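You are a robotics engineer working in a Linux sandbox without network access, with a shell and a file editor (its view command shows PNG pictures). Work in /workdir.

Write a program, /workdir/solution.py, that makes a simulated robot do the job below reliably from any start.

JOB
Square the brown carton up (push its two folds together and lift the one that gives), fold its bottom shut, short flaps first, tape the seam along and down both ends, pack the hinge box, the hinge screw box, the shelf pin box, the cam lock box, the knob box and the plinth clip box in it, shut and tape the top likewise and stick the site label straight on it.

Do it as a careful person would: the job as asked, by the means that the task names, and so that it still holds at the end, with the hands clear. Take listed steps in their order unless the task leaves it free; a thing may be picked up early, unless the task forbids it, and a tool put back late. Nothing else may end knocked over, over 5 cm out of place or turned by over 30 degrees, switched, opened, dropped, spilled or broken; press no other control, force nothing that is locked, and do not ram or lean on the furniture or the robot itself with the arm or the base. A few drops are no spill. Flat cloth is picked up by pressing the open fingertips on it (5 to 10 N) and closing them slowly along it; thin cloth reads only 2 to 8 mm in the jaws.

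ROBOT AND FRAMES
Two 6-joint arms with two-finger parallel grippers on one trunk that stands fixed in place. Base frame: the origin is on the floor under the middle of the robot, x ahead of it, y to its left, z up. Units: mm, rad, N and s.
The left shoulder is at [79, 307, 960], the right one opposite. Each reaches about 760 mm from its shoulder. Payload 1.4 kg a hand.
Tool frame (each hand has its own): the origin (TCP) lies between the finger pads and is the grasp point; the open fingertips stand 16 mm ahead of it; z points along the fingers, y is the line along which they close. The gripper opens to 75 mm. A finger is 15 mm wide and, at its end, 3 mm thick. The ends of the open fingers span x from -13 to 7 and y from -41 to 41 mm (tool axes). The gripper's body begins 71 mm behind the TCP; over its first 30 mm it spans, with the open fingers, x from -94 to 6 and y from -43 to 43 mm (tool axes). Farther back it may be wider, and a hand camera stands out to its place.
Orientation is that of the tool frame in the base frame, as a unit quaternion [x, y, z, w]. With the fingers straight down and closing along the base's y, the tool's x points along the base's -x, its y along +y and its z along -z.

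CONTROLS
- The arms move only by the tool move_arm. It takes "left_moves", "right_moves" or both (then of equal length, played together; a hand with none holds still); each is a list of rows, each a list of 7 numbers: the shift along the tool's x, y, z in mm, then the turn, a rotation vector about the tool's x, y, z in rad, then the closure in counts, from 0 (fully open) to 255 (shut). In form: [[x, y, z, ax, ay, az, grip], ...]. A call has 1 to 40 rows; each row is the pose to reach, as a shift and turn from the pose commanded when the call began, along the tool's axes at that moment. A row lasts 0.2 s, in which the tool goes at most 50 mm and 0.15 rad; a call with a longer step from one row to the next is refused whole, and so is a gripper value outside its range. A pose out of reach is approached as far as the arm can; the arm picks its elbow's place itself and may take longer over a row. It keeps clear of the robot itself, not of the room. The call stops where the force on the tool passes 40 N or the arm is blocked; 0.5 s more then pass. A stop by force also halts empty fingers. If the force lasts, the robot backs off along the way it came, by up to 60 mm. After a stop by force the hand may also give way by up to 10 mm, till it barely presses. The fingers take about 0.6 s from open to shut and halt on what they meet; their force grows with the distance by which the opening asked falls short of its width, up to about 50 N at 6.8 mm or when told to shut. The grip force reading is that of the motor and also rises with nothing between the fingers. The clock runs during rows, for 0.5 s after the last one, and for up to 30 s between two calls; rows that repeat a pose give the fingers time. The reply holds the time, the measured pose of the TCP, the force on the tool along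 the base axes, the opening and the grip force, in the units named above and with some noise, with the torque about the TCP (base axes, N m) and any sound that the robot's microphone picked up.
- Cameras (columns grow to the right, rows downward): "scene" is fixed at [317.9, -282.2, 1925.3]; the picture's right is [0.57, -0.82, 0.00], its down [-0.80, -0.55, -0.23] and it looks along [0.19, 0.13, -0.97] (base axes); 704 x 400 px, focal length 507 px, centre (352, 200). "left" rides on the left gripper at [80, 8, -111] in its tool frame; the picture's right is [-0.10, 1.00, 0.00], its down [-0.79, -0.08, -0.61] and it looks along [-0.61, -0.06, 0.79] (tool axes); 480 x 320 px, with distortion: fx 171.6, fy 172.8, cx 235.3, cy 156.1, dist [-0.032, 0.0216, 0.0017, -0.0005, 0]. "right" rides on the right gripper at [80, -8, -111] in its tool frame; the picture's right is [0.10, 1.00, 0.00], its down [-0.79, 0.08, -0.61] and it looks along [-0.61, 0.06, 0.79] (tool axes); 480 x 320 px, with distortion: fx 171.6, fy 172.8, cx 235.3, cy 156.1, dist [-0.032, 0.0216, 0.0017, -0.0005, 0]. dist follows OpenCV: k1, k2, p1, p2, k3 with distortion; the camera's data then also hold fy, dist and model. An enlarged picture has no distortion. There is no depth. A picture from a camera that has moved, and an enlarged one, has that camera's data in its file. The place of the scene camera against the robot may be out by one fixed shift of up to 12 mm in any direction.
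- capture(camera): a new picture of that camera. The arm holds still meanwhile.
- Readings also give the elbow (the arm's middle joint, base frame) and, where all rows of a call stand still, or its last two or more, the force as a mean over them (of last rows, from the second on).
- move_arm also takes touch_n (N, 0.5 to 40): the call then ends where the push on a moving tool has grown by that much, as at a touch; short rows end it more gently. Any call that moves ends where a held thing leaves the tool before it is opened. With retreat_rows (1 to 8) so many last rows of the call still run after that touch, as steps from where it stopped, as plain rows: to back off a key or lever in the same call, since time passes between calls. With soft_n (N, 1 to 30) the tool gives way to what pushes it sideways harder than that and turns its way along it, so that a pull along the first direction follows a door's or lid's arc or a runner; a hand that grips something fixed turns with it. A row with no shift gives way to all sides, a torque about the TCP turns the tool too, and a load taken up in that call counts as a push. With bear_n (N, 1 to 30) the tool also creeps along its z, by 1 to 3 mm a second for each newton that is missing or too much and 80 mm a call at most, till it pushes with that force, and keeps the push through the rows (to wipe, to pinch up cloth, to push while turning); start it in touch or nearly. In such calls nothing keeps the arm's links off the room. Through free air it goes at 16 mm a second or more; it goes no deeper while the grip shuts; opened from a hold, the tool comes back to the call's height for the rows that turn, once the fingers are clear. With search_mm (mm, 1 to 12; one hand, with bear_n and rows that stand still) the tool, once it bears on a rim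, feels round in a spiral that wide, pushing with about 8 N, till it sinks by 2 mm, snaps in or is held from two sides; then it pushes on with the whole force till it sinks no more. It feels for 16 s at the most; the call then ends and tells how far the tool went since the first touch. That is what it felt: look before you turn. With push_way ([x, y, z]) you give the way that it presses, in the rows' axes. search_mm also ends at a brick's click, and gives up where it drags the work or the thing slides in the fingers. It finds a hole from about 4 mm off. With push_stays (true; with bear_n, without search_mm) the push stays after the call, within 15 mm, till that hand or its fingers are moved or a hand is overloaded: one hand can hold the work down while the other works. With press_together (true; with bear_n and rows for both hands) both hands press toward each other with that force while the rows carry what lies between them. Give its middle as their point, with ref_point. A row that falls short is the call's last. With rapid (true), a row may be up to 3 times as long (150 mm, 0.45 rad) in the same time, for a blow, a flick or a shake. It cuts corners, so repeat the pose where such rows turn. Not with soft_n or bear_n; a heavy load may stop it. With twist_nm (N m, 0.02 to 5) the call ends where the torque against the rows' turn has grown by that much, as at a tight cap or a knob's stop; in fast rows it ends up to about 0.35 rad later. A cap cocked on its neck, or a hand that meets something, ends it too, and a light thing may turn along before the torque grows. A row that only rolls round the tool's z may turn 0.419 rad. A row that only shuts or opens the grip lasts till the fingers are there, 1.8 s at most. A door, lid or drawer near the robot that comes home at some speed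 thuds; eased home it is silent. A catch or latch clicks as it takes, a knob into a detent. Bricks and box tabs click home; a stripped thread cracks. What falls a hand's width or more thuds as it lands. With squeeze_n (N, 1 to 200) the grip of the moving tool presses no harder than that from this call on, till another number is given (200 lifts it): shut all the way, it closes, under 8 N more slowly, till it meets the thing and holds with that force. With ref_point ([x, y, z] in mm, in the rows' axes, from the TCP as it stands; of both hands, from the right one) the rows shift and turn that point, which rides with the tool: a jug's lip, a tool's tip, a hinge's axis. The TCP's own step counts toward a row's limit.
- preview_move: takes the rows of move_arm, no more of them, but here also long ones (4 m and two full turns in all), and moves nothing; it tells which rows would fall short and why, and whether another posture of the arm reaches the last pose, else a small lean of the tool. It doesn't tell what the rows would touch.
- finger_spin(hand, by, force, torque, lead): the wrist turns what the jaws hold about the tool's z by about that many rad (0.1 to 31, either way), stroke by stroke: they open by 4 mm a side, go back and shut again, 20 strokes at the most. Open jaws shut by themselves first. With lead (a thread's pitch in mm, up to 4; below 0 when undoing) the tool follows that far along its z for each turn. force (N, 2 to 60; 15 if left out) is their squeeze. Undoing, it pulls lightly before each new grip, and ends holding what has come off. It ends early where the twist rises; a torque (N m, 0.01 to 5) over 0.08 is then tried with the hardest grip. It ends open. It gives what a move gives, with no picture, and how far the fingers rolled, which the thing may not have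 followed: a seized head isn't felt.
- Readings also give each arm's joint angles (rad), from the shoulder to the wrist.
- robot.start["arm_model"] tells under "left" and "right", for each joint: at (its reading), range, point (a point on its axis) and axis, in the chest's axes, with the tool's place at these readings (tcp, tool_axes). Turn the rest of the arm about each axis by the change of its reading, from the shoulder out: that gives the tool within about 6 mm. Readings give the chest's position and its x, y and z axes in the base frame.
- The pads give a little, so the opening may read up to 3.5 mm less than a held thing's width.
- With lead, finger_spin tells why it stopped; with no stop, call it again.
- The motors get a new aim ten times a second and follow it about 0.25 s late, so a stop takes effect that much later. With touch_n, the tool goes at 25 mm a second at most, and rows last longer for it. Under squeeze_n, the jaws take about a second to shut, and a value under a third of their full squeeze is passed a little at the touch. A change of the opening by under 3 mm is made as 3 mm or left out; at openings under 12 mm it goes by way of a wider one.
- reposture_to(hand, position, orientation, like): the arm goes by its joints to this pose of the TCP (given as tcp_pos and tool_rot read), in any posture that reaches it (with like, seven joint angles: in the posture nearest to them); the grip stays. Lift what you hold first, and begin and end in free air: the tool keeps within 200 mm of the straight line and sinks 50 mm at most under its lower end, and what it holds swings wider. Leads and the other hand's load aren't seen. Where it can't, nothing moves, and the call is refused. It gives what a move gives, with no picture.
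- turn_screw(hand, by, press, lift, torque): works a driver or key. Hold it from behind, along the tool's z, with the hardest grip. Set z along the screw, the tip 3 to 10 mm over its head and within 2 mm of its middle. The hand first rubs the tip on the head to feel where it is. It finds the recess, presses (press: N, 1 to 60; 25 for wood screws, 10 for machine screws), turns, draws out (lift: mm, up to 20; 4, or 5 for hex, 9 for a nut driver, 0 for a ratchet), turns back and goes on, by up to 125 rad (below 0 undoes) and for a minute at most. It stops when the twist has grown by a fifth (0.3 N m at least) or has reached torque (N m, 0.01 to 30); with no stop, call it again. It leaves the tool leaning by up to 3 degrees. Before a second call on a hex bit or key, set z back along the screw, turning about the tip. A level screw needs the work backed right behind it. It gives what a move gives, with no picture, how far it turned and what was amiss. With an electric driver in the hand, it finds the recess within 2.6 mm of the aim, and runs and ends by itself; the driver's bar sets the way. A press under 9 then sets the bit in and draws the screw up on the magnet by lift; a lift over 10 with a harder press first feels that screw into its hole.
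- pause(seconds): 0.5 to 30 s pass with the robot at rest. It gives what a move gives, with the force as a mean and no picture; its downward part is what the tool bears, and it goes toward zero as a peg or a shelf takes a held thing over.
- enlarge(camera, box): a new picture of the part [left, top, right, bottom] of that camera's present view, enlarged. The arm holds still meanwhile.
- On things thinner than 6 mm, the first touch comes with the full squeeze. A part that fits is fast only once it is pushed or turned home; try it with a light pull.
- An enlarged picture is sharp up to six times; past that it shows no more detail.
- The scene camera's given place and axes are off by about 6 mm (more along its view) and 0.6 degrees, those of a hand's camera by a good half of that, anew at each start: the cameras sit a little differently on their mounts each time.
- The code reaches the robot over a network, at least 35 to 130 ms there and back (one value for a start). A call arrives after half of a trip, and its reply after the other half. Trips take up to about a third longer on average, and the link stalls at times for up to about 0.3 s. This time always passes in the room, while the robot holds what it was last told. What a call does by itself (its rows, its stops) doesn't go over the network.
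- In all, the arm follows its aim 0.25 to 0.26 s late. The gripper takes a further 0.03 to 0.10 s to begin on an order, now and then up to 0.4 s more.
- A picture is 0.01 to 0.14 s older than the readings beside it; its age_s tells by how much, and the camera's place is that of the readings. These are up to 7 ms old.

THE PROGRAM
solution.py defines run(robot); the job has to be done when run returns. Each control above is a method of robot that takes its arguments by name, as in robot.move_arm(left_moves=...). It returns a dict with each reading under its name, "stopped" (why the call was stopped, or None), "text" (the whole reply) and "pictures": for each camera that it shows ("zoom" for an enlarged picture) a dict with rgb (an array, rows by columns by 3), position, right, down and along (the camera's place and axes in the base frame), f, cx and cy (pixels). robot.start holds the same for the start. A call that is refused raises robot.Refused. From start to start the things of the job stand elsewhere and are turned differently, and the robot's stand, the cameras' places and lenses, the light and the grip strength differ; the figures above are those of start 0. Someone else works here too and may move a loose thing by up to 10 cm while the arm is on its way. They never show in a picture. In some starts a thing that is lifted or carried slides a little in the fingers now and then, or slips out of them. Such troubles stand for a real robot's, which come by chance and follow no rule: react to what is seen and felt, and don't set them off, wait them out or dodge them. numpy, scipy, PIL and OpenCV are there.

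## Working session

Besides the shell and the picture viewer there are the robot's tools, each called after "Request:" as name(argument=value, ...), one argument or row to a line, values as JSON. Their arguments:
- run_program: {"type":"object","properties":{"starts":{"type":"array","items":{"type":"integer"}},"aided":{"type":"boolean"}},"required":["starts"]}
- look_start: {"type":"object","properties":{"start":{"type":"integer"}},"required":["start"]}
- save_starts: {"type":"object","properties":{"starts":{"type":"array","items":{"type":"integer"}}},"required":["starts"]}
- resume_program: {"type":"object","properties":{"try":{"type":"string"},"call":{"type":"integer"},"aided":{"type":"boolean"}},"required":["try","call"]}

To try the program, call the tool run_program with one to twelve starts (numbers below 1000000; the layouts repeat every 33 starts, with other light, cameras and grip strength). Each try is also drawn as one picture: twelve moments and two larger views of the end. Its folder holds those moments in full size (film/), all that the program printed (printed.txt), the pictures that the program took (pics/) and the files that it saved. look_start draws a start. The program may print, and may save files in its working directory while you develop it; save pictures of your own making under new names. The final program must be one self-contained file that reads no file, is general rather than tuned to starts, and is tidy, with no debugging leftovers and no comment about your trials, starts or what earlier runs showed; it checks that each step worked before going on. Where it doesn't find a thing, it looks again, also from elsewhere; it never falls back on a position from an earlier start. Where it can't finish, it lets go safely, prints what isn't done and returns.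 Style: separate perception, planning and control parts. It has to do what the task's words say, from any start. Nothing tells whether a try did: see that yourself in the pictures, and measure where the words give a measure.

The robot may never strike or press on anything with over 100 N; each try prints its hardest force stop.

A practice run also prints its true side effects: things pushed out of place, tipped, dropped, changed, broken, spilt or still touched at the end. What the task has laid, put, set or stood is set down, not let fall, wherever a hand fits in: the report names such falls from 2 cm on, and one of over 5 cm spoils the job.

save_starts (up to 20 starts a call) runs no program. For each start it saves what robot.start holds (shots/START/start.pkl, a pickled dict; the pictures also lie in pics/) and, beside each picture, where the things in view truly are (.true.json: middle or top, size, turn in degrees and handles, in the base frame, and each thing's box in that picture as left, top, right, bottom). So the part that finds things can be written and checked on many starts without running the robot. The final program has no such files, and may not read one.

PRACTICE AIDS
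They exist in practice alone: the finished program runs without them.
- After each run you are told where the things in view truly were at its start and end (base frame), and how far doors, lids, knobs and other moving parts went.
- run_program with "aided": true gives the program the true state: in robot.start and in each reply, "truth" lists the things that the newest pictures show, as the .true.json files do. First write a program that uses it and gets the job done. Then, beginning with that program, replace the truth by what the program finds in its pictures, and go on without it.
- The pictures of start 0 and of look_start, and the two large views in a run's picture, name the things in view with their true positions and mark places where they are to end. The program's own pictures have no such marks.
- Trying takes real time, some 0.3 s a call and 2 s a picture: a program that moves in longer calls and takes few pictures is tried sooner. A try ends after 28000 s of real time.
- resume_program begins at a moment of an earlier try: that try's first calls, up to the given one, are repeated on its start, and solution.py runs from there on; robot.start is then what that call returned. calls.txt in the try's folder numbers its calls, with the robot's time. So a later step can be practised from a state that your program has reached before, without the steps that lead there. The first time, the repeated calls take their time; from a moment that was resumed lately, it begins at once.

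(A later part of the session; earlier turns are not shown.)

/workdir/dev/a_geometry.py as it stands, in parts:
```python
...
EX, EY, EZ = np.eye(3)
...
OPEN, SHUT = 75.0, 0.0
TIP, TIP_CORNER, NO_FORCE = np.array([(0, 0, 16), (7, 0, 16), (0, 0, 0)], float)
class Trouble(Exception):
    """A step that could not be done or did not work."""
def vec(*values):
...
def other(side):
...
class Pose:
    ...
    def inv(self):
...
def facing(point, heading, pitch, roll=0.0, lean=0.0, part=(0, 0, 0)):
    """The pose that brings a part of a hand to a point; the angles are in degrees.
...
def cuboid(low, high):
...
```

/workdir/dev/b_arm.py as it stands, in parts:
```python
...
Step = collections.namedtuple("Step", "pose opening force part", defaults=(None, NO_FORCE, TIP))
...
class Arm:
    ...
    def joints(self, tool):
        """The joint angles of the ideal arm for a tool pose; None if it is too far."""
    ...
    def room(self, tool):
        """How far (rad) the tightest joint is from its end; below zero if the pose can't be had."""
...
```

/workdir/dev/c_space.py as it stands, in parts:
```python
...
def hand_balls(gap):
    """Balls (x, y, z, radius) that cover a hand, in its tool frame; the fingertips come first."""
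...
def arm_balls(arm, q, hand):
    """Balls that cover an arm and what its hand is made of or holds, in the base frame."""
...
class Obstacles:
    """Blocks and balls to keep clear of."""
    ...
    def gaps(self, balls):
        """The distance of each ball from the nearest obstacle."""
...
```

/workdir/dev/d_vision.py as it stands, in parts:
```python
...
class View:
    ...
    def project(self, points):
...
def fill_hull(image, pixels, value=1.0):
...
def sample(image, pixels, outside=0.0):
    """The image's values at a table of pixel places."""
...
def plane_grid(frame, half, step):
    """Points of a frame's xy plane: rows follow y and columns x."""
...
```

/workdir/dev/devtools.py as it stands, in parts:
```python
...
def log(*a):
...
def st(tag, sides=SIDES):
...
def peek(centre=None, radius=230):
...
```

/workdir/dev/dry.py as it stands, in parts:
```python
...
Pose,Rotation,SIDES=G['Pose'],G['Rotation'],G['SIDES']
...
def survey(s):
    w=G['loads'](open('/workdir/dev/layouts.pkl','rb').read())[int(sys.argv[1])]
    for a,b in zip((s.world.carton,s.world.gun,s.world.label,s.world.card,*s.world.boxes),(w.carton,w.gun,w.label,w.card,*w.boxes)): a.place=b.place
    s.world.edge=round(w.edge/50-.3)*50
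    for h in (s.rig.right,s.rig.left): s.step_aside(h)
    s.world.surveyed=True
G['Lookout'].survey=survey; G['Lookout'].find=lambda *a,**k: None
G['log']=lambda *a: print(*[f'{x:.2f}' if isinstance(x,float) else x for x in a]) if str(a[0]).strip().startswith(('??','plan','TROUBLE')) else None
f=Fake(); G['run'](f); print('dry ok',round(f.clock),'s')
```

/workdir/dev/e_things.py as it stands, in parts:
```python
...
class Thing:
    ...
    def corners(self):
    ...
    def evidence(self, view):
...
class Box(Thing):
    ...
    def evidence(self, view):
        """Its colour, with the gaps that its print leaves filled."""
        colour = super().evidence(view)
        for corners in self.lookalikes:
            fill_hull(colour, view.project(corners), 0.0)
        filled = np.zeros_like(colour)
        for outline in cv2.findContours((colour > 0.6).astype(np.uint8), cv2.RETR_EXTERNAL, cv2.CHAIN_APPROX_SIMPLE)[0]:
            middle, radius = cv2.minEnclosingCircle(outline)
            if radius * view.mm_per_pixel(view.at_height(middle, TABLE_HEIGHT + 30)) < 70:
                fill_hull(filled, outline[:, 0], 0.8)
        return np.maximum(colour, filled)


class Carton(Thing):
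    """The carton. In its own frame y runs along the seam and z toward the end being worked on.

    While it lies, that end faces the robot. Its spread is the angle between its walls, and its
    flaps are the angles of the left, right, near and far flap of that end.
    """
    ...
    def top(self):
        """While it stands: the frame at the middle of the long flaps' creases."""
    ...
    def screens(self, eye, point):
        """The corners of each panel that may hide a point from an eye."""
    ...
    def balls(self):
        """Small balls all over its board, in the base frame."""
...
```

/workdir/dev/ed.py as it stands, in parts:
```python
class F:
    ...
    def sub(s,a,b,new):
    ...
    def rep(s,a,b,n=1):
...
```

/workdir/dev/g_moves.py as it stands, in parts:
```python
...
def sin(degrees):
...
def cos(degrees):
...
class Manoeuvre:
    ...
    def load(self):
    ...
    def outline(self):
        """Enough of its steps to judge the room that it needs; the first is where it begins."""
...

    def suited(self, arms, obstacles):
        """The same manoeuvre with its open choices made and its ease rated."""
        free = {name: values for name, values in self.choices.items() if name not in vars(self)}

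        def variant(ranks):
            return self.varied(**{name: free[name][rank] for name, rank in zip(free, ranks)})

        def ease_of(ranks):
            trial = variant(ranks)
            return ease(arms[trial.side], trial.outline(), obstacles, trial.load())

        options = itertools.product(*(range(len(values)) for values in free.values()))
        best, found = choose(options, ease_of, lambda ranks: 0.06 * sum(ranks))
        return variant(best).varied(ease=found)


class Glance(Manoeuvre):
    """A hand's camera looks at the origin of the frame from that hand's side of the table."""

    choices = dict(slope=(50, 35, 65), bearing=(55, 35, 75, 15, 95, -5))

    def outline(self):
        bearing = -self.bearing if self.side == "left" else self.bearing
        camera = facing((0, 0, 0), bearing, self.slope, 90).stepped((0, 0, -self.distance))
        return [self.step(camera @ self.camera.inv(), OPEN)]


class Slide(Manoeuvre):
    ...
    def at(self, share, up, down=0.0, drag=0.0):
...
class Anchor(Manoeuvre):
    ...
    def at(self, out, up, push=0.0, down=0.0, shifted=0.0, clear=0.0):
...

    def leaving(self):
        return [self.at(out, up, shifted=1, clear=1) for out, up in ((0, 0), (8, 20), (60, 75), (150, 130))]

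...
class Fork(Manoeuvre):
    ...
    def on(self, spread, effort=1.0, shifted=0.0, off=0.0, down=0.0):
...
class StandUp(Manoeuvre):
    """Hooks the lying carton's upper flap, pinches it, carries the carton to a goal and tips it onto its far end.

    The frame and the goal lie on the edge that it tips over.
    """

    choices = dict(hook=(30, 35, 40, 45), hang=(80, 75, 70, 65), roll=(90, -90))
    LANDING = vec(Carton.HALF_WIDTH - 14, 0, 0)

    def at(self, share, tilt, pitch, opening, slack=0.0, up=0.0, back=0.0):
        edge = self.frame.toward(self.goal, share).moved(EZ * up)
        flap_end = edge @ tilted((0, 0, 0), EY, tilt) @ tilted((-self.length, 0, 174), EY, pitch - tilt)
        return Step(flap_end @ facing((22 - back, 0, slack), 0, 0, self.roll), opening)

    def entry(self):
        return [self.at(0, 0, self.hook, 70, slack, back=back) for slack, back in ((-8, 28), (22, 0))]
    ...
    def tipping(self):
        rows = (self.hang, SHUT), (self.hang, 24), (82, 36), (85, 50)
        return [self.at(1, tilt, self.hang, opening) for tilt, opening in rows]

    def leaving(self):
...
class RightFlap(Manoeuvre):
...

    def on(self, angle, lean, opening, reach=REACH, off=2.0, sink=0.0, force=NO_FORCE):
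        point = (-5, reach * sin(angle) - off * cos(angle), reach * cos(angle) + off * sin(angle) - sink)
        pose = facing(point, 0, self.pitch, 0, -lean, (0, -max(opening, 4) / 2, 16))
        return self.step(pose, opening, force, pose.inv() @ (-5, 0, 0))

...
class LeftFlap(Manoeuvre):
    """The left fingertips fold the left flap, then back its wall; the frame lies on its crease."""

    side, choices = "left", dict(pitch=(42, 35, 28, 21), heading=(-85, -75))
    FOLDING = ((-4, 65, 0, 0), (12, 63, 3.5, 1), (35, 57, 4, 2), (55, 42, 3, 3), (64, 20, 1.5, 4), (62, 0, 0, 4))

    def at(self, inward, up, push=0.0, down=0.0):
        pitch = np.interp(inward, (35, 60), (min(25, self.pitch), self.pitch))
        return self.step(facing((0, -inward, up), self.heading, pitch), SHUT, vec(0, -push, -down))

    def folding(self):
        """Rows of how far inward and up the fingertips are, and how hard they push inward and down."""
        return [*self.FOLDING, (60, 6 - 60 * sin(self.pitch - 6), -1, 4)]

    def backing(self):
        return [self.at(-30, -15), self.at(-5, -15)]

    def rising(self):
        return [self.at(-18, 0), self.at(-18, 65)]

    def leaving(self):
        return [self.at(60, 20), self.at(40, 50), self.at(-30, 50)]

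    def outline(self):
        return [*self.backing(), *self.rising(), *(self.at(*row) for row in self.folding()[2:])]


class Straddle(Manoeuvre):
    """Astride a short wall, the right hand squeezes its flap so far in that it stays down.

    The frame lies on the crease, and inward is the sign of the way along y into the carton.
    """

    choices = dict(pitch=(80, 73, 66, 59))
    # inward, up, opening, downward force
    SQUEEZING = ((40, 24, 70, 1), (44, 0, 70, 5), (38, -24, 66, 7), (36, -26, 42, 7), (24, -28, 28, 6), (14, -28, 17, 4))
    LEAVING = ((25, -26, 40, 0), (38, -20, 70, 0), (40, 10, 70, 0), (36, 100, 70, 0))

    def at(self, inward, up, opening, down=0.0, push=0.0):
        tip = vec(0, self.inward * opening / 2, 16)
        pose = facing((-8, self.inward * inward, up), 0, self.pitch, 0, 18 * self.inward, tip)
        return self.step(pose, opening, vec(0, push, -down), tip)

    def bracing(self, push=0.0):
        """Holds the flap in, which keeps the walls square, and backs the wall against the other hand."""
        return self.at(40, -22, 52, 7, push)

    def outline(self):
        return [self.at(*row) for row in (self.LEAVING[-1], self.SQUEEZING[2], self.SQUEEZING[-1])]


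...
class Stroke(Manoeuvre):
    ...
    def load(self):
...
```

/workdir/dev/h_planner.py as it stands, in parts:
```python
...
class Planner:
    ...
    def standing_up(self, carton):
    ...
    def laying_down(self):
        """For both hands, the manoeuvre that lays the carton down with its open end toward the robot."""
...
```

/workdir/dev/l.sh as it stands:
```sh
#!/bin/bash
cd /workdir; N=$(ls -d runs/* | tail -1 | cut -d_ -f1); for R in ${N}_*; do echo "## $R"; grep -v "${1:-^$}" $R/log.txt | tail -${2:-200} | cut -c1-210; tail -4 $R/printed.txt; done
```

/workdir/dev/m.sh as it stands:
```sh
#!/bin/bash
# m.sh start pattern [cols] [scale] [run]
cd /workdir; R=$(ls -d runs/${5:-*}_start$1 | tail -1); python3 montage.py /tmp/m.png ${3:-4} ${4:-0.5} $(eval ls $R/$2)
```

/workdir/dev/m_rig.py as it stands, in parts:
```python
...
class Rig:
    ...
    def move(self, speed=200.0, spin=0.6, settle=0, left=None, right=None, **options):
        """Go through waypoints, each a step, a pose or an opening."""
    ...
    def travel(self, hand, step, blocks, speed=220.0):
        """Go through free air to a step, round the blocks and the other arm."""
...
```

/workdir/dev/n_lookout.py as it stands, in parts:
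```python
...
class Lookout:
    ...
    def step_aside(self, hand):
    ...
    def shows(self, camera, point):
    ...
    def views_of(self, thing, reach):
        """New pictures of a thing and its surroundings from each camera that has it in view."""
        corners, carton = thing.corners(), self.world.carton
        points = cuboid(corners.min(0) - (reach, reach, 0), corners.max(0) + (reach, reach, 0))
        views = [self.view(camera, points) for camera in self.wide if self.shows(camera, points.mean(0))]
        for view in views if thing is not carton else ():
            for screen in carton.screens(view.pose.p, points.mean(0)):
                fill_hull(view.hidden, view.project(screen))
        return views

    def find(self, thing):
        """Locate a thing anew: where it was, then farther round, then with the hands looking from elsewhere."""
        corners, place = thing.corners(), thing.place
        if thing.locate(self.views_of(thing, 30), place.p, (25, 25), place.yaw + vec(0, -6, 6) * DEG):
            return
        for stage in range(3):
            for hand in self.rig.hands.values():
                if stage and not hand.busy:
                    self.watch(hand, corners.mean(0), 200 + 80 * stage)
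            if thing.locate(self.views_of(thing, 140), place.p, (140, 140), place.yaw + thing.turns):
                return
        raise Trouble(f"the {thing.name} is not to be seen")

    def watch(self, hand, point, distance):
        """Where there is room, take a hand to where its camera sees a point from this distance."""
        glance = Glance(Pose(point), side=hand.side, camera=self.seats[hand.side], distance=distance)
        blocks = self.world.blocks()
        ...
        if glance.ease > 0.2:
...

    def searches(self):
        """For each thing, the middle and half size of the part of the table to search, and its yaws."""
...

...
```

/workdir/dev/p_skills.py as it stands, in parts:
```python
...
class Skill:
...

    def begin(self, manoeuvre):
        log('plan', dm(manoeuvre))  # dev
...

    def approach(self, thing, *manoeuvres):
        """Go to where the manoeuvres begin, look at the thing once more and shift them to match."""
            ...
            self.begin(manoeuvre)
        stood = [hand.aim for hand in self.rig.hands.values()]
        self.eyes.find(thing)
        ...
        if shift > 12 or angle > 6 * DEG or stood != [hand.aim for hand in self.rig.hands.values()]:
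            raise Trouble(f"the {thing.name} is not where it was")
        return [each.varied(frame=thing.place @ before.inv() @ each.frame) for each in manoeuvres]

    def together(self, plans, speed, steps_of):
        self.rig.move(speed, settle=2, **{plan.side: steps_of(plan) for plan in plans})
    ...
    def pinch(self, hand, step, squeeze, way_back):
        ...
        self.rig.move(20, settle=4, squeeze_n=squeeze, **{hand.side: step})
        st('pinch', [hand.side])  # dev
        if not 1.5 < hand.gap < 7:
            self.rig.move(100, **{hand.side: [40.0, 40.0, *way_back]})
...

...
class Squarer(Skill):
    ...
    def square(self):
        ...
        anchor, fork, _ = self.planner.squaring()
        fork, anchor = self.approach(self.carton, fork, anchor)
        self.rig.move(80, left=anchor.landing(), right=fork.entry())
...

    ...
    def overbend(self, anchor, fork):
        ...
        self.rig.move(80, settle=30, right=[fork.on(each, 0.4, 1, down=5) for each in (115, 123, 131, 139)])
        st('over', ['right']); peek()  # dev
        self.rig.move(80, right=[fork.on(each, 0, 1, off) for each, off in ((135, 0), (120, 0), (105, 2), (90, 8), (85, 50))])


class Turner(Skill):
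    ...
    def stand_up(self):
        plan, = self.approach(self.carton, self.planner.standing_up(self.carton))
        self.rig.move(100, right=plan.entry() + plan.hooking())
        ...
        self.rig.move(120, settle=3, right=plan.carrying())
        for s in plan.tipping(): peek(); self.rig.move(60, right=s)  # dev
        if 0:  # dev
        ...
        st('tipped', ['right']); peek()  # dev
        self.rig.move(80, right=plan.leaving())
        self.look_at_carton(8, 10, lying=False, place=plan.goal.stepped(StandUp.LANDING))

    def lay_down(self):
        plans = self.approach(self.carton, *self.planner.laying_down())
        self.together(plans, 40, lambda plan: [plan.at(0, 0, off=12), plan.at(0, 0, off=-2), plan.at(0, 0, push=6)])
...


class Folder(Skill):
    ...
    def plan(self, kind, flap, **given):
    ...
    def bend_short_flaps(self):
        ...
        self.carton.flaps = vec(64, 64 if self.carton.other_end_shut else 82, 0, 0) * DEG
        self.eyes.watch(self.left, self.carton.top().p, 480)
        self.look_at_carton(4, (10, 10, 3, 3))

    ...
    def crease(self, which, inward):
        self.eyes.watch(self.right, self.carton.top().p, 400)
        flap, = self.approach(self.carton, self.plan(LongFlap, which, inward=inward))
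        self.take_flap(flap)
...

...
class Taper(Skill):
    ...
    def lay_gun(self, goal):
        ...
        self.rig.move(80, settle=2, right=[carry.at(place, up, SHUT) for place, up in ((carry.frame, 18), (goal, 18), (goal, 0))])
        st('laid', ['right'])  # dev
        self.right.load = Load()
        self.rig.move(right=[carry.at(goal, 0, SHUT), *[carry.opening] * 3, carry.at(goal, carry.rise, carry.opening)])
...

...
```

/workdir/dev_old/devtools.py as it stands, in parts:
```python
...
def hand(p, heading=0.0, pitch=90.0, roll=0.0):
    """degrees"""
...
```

```bash
cd /workdir; dev/l.sh '^plan.* \(1.00\|0.[89]\)' 150; dev/m.sh 7 'peek_*.jpg' 5 0.45
```

```text
## runs/059_start0
== checkpoint survey call 63 t104
[68]  saw carton by srl [0.69, 0.8, 0.8, 0.8] at 546,-352/-0 moved -1,0/0.1 spread 3 flaps 0,0,0,0
   table 1.67 wanted 10.17 aimed 13.91
   flat 397.52 [ -43.1 -274.1   10.7] [-37.1 123.1  -2.1]
   lifted 388.55 [ -44.3 -268.4   32.1] [-39.1 118.7  -0.5]
    truth: carton 548,-262,742 yaw -92.0 tilt 0, bw 170, lw 10
   span 12.04
   drop 10.46
   drop 0.00
    truth: carton 551,-324,743 yaw -93.0 tilt 0, bw 78, lw 102
[82] over | r tip 505,-295,878 lag 11,0,28 push 3,1,-10 g74.7
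    truth: bw 45, lw 135, rw 135
[87]  saw carton by srl [0.44, 0.97, 0.97, 0.97] at 561,-334/1 moved 15,10/1.5 spread 91 flaps 0,1,0,-1
    truth: carton 559,-338,742 yaw -89.0 tilt 0, bw 89, lw 91
== checkpoint square call 88 t158
[92]  saw carton by srl [0.43, 0.81, 0.81, 0.81] at 561,-334/1 moved 0,0/-0.1 spread 91 flaps 1,0,-3,0
[94] pinch | r tip 580,-332,1005 lag -1,0,-3 push 0,0,0 g3.0
    truth: carton 350,-338,877 yaw -68.0 tilt 64, bw 91, lw 89
    truth: carton 350,-337,863 yaw -68.0 tilt 65, bw 91, lw 89
    truth: carton 355,-335,866 yaw -68.0 tilt 67, bw 92, lw 88
    truth: carton 398,-318,876 yaw -68.0 tilt 87, bw 92, lw 88
[103] tipped | r tip 561,-251,994 lag 0,0,2 push 0,0,0 g50.1
    truth: carton 405,-315,876 yaw -68.0 tilt 90, bw 92, lw 88
[107]  saw carton by sr [0.3, 0.76, 0.76, 0.76] at 489,-282/22 moved 14,3/-0.3 spread 88 flaps 0,0,-1,0
    truth: carton 405,-315,876 yaw -68.0 tilt 90, bw 92, lw 88
== checkpoint stand_up call 108 t180
plan GunCarry(55) 0.20
[111]  saw tape gun by sr [0.46, 0.81, 0.81, 0.81] at 571,-658/3 moved 0,0/1.3
[114] laid | r tip 402,-596,764 lag -5,-3,-10 push 0,0,-2 g21.8
[117]  saw tape gun by sr [0.55, 0.74, 0.74, 0.74] at 411,-548/55 moved 1,2/0.4
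== checkpoint park_gun call 118 t194
[123]  saw carton by srl [0.36, 0.87, 0.88, 0.87] at 489,-283/22 moved 0,-1/0.3 spread 88 flaps -1,4,1,0
plan Straddle(80) -5.77
[125] pinch | r tip 532,-400,978 lag 2,-3,0 push 0,1,0 g3.0
[127] right flap | l tip 447,-175,900 lag -1,4,-2 push 1,-2,-1 g0.0 | r tip 529,-344,947 lag 24,-19,37 push 2,3,-9 g50.9
    truth: carton 411,-316,876 yaw -68.0 tilt 90, bw 93, lw 87, rbf 51
TROUBLE the right hand cannot reach that far
## runs/059_start3
== checkpoint survey call 63 t110
[68]  saw carton by srl [0.69, 0.78, 0.78, 0.78] at 518,-357/3 moved 0,0/0.1 spread 3 flaps 0,0,0,0
   table -0.88 wanted 7.62 aimed 12.09
   flat 399.17 [ -10.5 -272.     8. ] [ -5.6 127.   -0.8]
   lifted 389.87 [ -12.8 -265.    30.9] [ -6.3 123.6   1.3]
    truth: carton 517,-253,743 yaw -87.0 tilt 0, bw 169, lw 11
   span 15.39
   drop 11.85
   drop 0.00
    truth: carton 527,-290,744 yaw -88.0 tilt 1, bw 78, lw 102
[82] over | r tip 522,-270,881 lag 28,6,29 push 0,0,-6 g74.8
    truth: carton 527,-297,742 yaw -88.0 tilt 0, bw 45, lw 135, rw 135
[87]  saw carton by srl [0.41, 0.82, 0.82, 0.82] at 523,-317/1 moved 7,8/-2.2 spread 91 flaps 0,0,-3,-1
    truth: carton 528,-311,742 yaw -88.0 tilt 0, bw 89, lw 91, rw 91
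== checkpoint square call 88 t166
[92]  saw carton by srl [0.38, 0.71, 0.71, 0.7] at 523,-316/1 moved 0,0/0.3 spread 91 flaps 0,1,-3,-1
[94] pinch | r tip 566,-313,1015 lag -1,1,-5 push -1,0,1 g3.0
    truth: carton 358,-330,878 yaw -68.0 tilt 64, bbf -2, bw 91, lw 89
    truth: carton 357,-330,863 yaw -68.0 tilt 64, bw 91, lw 89
    truth: carton 362,-327,866 yaw -68.0 tilt 67, bw 92, lw 88
    truth: carton 404,-310,876 yaw -68.0 tilt 87, bw 92, lw 88
[103] tipped | r tip 561,-251,995 lag 0,-1,0 push 0,0,0 g50.0
    truth: carton 411,-308,876 yaw -68.0 tilt 90, bw 92, lw 88
[108]  saw carton by srl [0.3, 0.71, 0.71, 0.7] at 489,-287/21 moved 14,-2/-0.6 spread 88 flaps -9,1,-1,1
    truth: carton 411,-308,876 yaw -68.0 tilt 90, bw 92, lw 88
== checkpoint stand_up call 109 t190
[112]  saw tape gun by sr [0.43, 0.85, 0.86, 0.85] at 613,-627/-8 moved 0,-1/0.6
[115] laid | r tip 424,-625,765 lag -8,-1,-13 push 0,0,-1 g21.8
[118]  saw tape gun by sr [0.48, 0.77, 0.76, 0.76] at 439,-581/46 moved -1,-1/1.3
== checkpoint park_gun call 119 t205
[124]  saw carton by srl [0.31, 0.79, 0.79, 0.79] at 488,-285/22 moved 0,1/0.3 spread 88 flaps -4,1,0,1
plan Straddle(80) -5.77
[126] pinch | r tip 531,-404,979 lag 3,-5,0 push -1,1,0 g3.0
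[128] right flap | l tip 447,-175,900 lag -1,6,-4 push 2,-3,-1 g0.0 | r tip 530,-348,950 lag 25,-21,38 push 2,3,-9 g50.5
    truth: carton 415,-309,876 yaw -68.0 tilt 90, bbf -2, lw 85, rbf 48, rw 85
TROUBLE the right hand cannot reach that far
## runs/059_start7
== checkpoint survey call 63 t107
[68]  saw carton by srl [0.71, 0.9, 0.9, 0.9] at 411,-201/0 moved 0,0/-0.0 spread 2 flaps 0,0,0,0
   table 1.36 wanted 9.86 aimed 10.26
   flat 404.56 [  -9.8 -275.9    8.9] [ -2.8 128.5   1. ]
   lifted 397.36 [ -14.5 -270.5   32.4] [ -3.3 125.5   2. ]
    truth: carton 410,-110,742 yaw -91.0 tilt 0, bw 170, lw 10
   span 15.43
   drop 10.16
   drop 0.00
    truth: carton 417,-149,743 yaw -92.0 tilt 1, bw 76, lw 104
[82] over | r tip 409,-117,881 lag 16,10,27 push 3,2,-11 g74.9
    truth: carton 415,-155,742 yaw -91.0 tilt 0, bw 45, lw 135, rw 135
[87]  saw carton by srl [0.41, 0.84, 0.84, 0.84] at 416,-166/-0 moved 5,3/-0.4 spread 91 flaps 0,0,1,-3
    truth: carton 415,-169,742 yaw -91.0 tilt 0, bw 90, lw 90, rw 90
== checkpoint square call 88 t159
[92]  saw carton by srl [0.42, 0.83, 0.83, 0.83] at 416,-166/-0 moved 0,0/0.1 spread 91 flaps 1,0,1,-2
[94] pinch | r tip 436,-165,1005 lag 0,0,-3 push -1,0,1 g3.1
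    truth: carton 343,-296,883 yaw -69.0 tilt 69, bw 92, lw 88, rw 88
    truth: carton 343,-296,870 yaw -69.0 tilt 70, bw 92, lw 88, rw 88
    truth: carton 345,-296,871 yaw -70.0 tilt 74, bw 92, lw 88, rw 88
    truth: carton 377,-285,876 yaw -70.0 tilt 89, bw 93, lw 87, rw 87
[103] tipped | r tip 543,-223,990 lag 0,-1,-1 push 0,0,0 g49.9
    truth: carton 382,-283,876 yaw -70.0 tilt 90, bw 93, lw 87, rw 87
[108]  saw carton by srl [0.3, 0.75, 0.74, 0.75] at 467,-253/21 moved 7,2/-0.6 spread 87 flaps 0,0,-2,0
    truth: carton 382,-283,876 yaw -70.0 tilt 90, bw 93, lw 87
== checkpoint stand_up call 109 t183
[113]  saw tape gun by srl [0.54, 0.85, 0.84, 0.85] at 462,-506/2 moved -1,-1/0.8
[116] laid | r tip 377,-598,759 lag -8,3,-9 push 0,0,-2 g21.8
[119]  saw tape gun by rl [0.39, 0.87, 0.87, 0.86] at 410,-551/35 moved 0,-1/-0.4
== checkpoint park_gun call 120 t198
[125]  saw carton by srl [0.36, 0.81, 0.81, 0.81] at 468,-253/21 moved 1,0/-0.4 spread 86 flaps 0,-1,-2,2
[127] pinch | r tip 511,-376,979 lag 4,-8,1 push -1,1,0 g3.1
[129] right flap | l tip 429,-144,895 lag 0,5,-6 push 0,-1,0 g0.0 | r tip 510,-309,948 lag 25,-15,39 push 3,3,-10 g50.3
    truth: carton 396,-288,876 yaw -70.0 tilt 90, bbf -4, bw 95, lw 85, rbf 59
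[131] braced | l tip 430,-145,897 lag 1,4,-5 push 0,-1,0 g0.0 | r tip 507,-377,909 lag 21,-15,41 push 3,4,-13 g66.7
    truth: carton 398,-312,891 yaw -72.0 tilt 88, bw 95, lw 85, rbf 48
[134] left flap | l tip 477,-185,917 lag 41,1,72 push 1,-8,-11 g0.0 | r tip 510,-398,907 lag 21,-28,39 push 4,5,-12 g67.5
    truth: carton 417,-330,876 yaw -80.0 tilt 90, bw 88, lbf 2, lw 92, rbf 45
[137] squeezed | r tip 512,-397,908 lag 18,-29,31 push 3,6,-10 g67.5
    truth: carton 407,-337,880 yaw -73.0 tilt 89, bw 93, lw 87, rbf 46
[142]  saw carton by srl [0.33, 0.69, 0.72, 0.72] at 483,-278/15 moved 15,-25/-6.1 spread 86 flaps 52,83,1,0
    truth: carton 394,-299,876 yaw -75.0 tilt 90, bw 94, lw 86
[146]  saw carton by srl [0.33, 0.56, 0.56, 0.56] at 482,-277/16 moved -1,1/1.1 spread 87 flaps 52,83,1,-1
   !! 147 right hand out of reach: row 5 (row 5: the arm would meet the other arm; short by 9.0 mm and 0.0 rad)
TROUBLE right hand out of reach, approached as far as the arm can: row 5 (row 5: the arm would meet the other arm; short by 9.0 mm and 0.0 rad)
```

```bash
cd /workdir/dev
cat > /tmp/e.py <<'EOF'
import sys; sys.path.insert(0,'/workdir/dev')
from ed import F
with F('g_moves.py') as f:
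    f.rep("LANDING = vec(Carton.HALF_WIDTH - 14, 0, 0)","LANDING = vec(Carton.HALF_WIDTH - 3, 0, 0)")
    f.rep("rows = (self.hang, SHUT), (self.hang, 24), (82, 36), (85, 50)","rows = *[(self.hang, SHUT)] * 3, *[(self.hang, 24)] * 4, (82, 36), (85, 50)")
    f.rep("choices = dict(slope=(50, 35, 65), bearing=(55, 35, 75, 15, 95, -5))","choices = dict(distance=(400, 480, 320, 560), slope=(40, 28, 52, 18), bearing=(65, 45, 85, 25, 105))")
    f.rep('''    def suited(self, arms, obstacles):''','''    def balls(self, arm):
        """Balls that cover the arm all through its outline."""
        return np.vstack([arm_balls(arm, arm.joints(step.pose), np.vstack([hand_balls(step.opening), self.load().balls]))
                          for step in self.outline()])

    def suited(self, arms, obstacles):''')
    f.sub("    def on(self, angle, lean, opening, reach=REACH","    def leaving(self):\n        return [self.on(75",'''    def on(self, angle, lean, opening, reach=REACH, off=2.0, force=NO_FORCE):
        point = (-5, reach * sin(angle) - off * cos(angle), reach * cos(angle) + off * sin(angle))
        tip = vec(0, -max(opening, 4) / 2, 16)
        pose = facing(point, 0, self.pitch, 0, -lean, tip)
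        return self.step(pose, opening, force, pose.inv() @ (-5, 0, 0) if opening == SHUT else tip)

    def entry(self):
        return [self.on(0, 0, 50, reach, 25) for reach in (108, self.REACH)]

    def bending(self):
        return [self.on(angle, angle, SHUT, force=-EZ * down) for angle, down in ((10, 6), (25, 6), (40, 5), (52, 3))]

    def pushing(self):
        rows = (54, 52, 12, 2), (54, 52, 25, 3), (54, 52, 40, 4), (54, 52, 50, 5), (65, 30, 50, 7), (80, 10, 50, 8), (104, 0, 50, 8)
        return [self.on(angle, lean, opening, force=vec(0, 0.7 * cos(angle), -sin(angle)) * push)
                for angle, lean, opening, push in rows]

''')
    f.rep("FOLDING = ((-4, 65, 0, 0), (12, 63, 3.5, 1), (35, 57, 4, 2), (55, 42, 3, 3), (64, 20, 1.5, 4), (62, 0, 0, 4))",
          "FOLDING = ((-4, 65, 0, 0), (12, 63, 4, 1), (35, 57, 4.5, 2.5), (55, 42, 3.5, 4), (64, 20, 1.5, 5), (62, 0, 0, 6))")
    f.rep("sin(self.pitch - 6), -1, 4)","sin(self.pitch - 6), -1, 6)")
    f.rep("SQUEEZING = ((40, 24, 70, 1), (44, 0, 70, 5), (38, -24, 66, 7), (36, -26, 42, 7), (24, -28, 28, 6), (14, -28, 17, 4))",
          "SQUEEZING = ((40, 26, 70, 1), (44, 0, 70, 6), (38, -24, 66, 8), (36, -26, 42, 8), (24, -28, 28, 7), (14, -28, 17, 5))")
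    f.rep("0, self.pitch, 0, 18 * self.inward, tip)","0, self.pitch - max(up, 0) / 7, 0, 18 * self.inward, tip)")
    f.rep("self.at(40, -22, 52, 7, push)","self.at(42, -22, 52, 8, push)")
with F('n_lookout.py') as f:
    f.rep("self.watch(hand, corners.mean(0), 200 + 80 * stage)","self.watch(hand, corners.mean(0), distance=200 + 90 * stage)")
    f.sub("    def watch(self, hand","    def searches",'''    def watch(self, hand, point, taken=np.zeros((0, 4)), **given):
        """Take a hand to where its camera sees a point, clear of the balls that are taken; False if there is no room."""
        glance, blocks = Glance(Pose(point), side=hand.side, camera=self.seats[hand.side], **given), self.world.blocks()
        taken = np.vstack([taken, self.rig.hands[other(hand.side)].balls()]) + (0, 0, 0, 35)
        glance = glance.suited({hand.side: hand.arm}, Obstacles(blocks, taken))
        if glance.ease > 0.2:
            self.rig.travel(hand, Step(glance.outline()[0].pose), blocks)
        return glance.ease > 0.2

    def give_way(self, hand, point, taken):
        """Take an idle hand out of the room that the other arm needs, if possible to where it sees a point."""
        if Obstacles(self.world.STAND[1:2], taken).gaps(hand.balls()).min() < 35 and not self.watch(hand, point, taken):
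            self.step_aside(hand)

    def boxes_moved(self):
        """Look from above whether the loose boxes are still where they were, and find those that are not."""
        boxes = [box for box in self.world.boxes if box.place]
        view = boxes and self.view("scene", np.vstack([box.corners() + shift for box in boxes for shift in (-20, 20)]))
        moved = [box for box in boxes if box.missing_from(self.screened(view, box.place.p))]
        for box in moved:
            self.find(box)
        return bool(moved)

''')
    f.sub("        corners, carton = thing.corners(), self.world.carton","    def find(",'''        corners = thing.corners()
        points = cuboid(corners.min(0) - (reach, reach, 0), corners.max(0) + (reach, reach, 0))
        views = [self.view(camera, points) for camera in self.wide if self.shows(camera, points.mean(0))]
        return views if thing is self.world.carton else [self.screened(view, points.mean(0)) for view in views]

    def screened(self, view, point):
        """The view, with those of the carton's panels marked that stand before a point."""
        for screen in self.world.carton.screens(view.pose.p, point):
            fill_hull(view.hidden, view.project(screen))
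        return view

''')
with F('e_things.py') as f:
    f.rep('''        return np.maximum(colour, filled)
''','''        return np.maximum(colour, filled)

    def missing_from(self, view):
        """True if its place is open to view and it isn't there."""
        pixels = view.project(plane_grid(self.place.moved(EZ * self.height), (self.length / 2.5, self.width / 2.5), 4))
        seen = sample(view.hidden, pixels, 1.0) < 0.5
        return seen.mean() > 0.3 and sample(self.evidence(view), pixels)[seen].mean() < 0.45
''')
with F('p_skills.py') as f:
    f.sub("    def begin(self, manoeuvre):","        stood = [","""    def approach(self, thing, *manoeuvres, among_boxes=False):
        \"\"\"Go to where the manoeuvres begin, look at the thing once more and shift them to match.\"\"\"
        before, middle = thing.place, thing.corners().mean(0)
        log('plan', *map(dm, manoeuvres))  # dev
        if min(manoeuvre.ease for manoeuvre in manoeuvres) < 0:
            raise Trouble(f"the hands have no room to work on the {thing.name}")
        first, second = (self.rig.hands[side] for side in (manoeuvres[0].side, other(manoeuvres[0].side)))
        if not second.busy:
            self.eyes.give_way(second, middle, manoeuvres[0].balls(first.arm))
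        for manoeuvre in manoeuvres:
            self.rig.travel(self.rig.hands[manoeuvre.side], manoeuvre.outline()[0], self.world.blocks())
""")
    f.rep('''            raise Trouble(f"the {thing.name} is not where it was")
''','''            raise Trouble(f"the {thing.name} is not where it was")
        if among_boxes and self.eyes.boxes_moved():
            raise Trouble("a box is not where it was")
''')
    f.rep("self.approach(self.carton, fork, anchor)","self.approach(self.carton, fork, anchor, among_boxes=True)")
    f.rep("self.planner.standing_up(self.carton))","self.planner.standing_up(self.carton), among_boxes=True)")
    f.rep("*self.planner.laying_down())","*self.planner.laying_down(), among_boxes=True)")
    f.sub("        for s in plan.tipping()","        self.rig.move(80, right=plan.leaving())","        self.rig.move(35, settle=2, right=plan.tipping())\n")
    f.rep("        self.eyes.watch(self.left, self.carton.top().p, 480)\n","")
    f.rep("        self.eyes.watch(self.right, self.carton.top().p, 400)\n","        self.eyes.watch(self.right, self.carton.top().p)\n")
    import re
    f.s=re.sub(r" +log\('   (drop|table|lifted)'.*\n","",f.s); f.rep("        st('over', ['right']); peek()  # dev\n","")
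    f.rep("        st('laid', ['right'])  # dev\n","")
    f.rep("        st('pinch', [hand.side])  # dev\n","")
with F('dry.py') as f: f.rep("G['Lookout'].survey=survey;","G['Lookout'].survey=survey; G['Lookout'].boxes_moved=lambda s:False;")
EOF
python3 /tmp/e.py; echo "def run(robot): stages(robot,'eyes.survey()','square()','turner.stand_up()','taper.park_gun()','folder.fold()','taper.tape()','turner.lay_down()','turner.stand_up( )')" > exp/a.py; python3 build.py exp/a.py; export OMP_NUM_THREADS=1; for s in 3 7; do (time timeout 500 python3 dry.py $s) 2>&1 | grep -v '^$\|user\|sys' | tr '\n' ';' & done; wait; cat p3.py
```

```text
plan Fork(56) 1.00 Anchor(85 22) 0.86;plan StandUp(30 70 -90) 0.95;plan GunCarry(75) 1.00;plan RightFlap(61) 1.00 LeftFlap(42 -85) 1.00;plan Straddle(73) 0.97;plan Straddle(80) 1.00;plan LongFlap(12) 1.00;plan LongFlap(12) 1.00;plan GunHold(105) 1.00;plan Stroke() 1.00 Press(-105 15) 1.00;plan LayDown(80 80 48) 1.00 LayDown(40 60 48) 1.00;plan StandUp(35 80 -90) 1.00;dry ok 291 s;real	0m12.075s;plan Fork(64) 1.00 Anchor(65 22) 0.95;plan StandUp(30 65 90) 0.97;plan GunCarry(55) 0.86;plan RightFlap(61) 1.00 LeftFlap(35 -85) 1.00;plan Straddle(66) 1.00;plan Straddle(80) 1.00;plan LongFlap(12) 1.00;plan LongFlap(12) 1.00;plan GunHold(105) 1.00;plan Stroke() 1.00 Press(-105 15) 1.00;plan LayDown(80 80 68) 1.00 LayDown(40 50 48) 1.00;plan StandUp(35 75 90) 1.00;dry ok 284 s;real	0m12.540s;from p2 import *
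XS=(390,415,440,465,490); YS=(-190,-220,-250,-280,-310)
def f(a): return [(type(m).__name__,m.ease) for m,_ in rate(*a)]
if __name__=='__main__':
  for yaw in map(int,sys.argv[1:]):
    A=[(x,y,yaw) for x in XS for y in YS]
    with multiprocessing.Pool(2) as p: R=dict(zip(A,p.map(f,A)))
    print('y%2d'%yaw,*[n[:5].ljust(5) for n,_ in R[A[0]]])
    for x in XS[::-1]: print(x,*[''.join('-' if (e:=R[x,y,yaw][k][1])<0 else str(min(9,int(e*10))) for y in YS) for k in range(len(R[A[0]]))])
```

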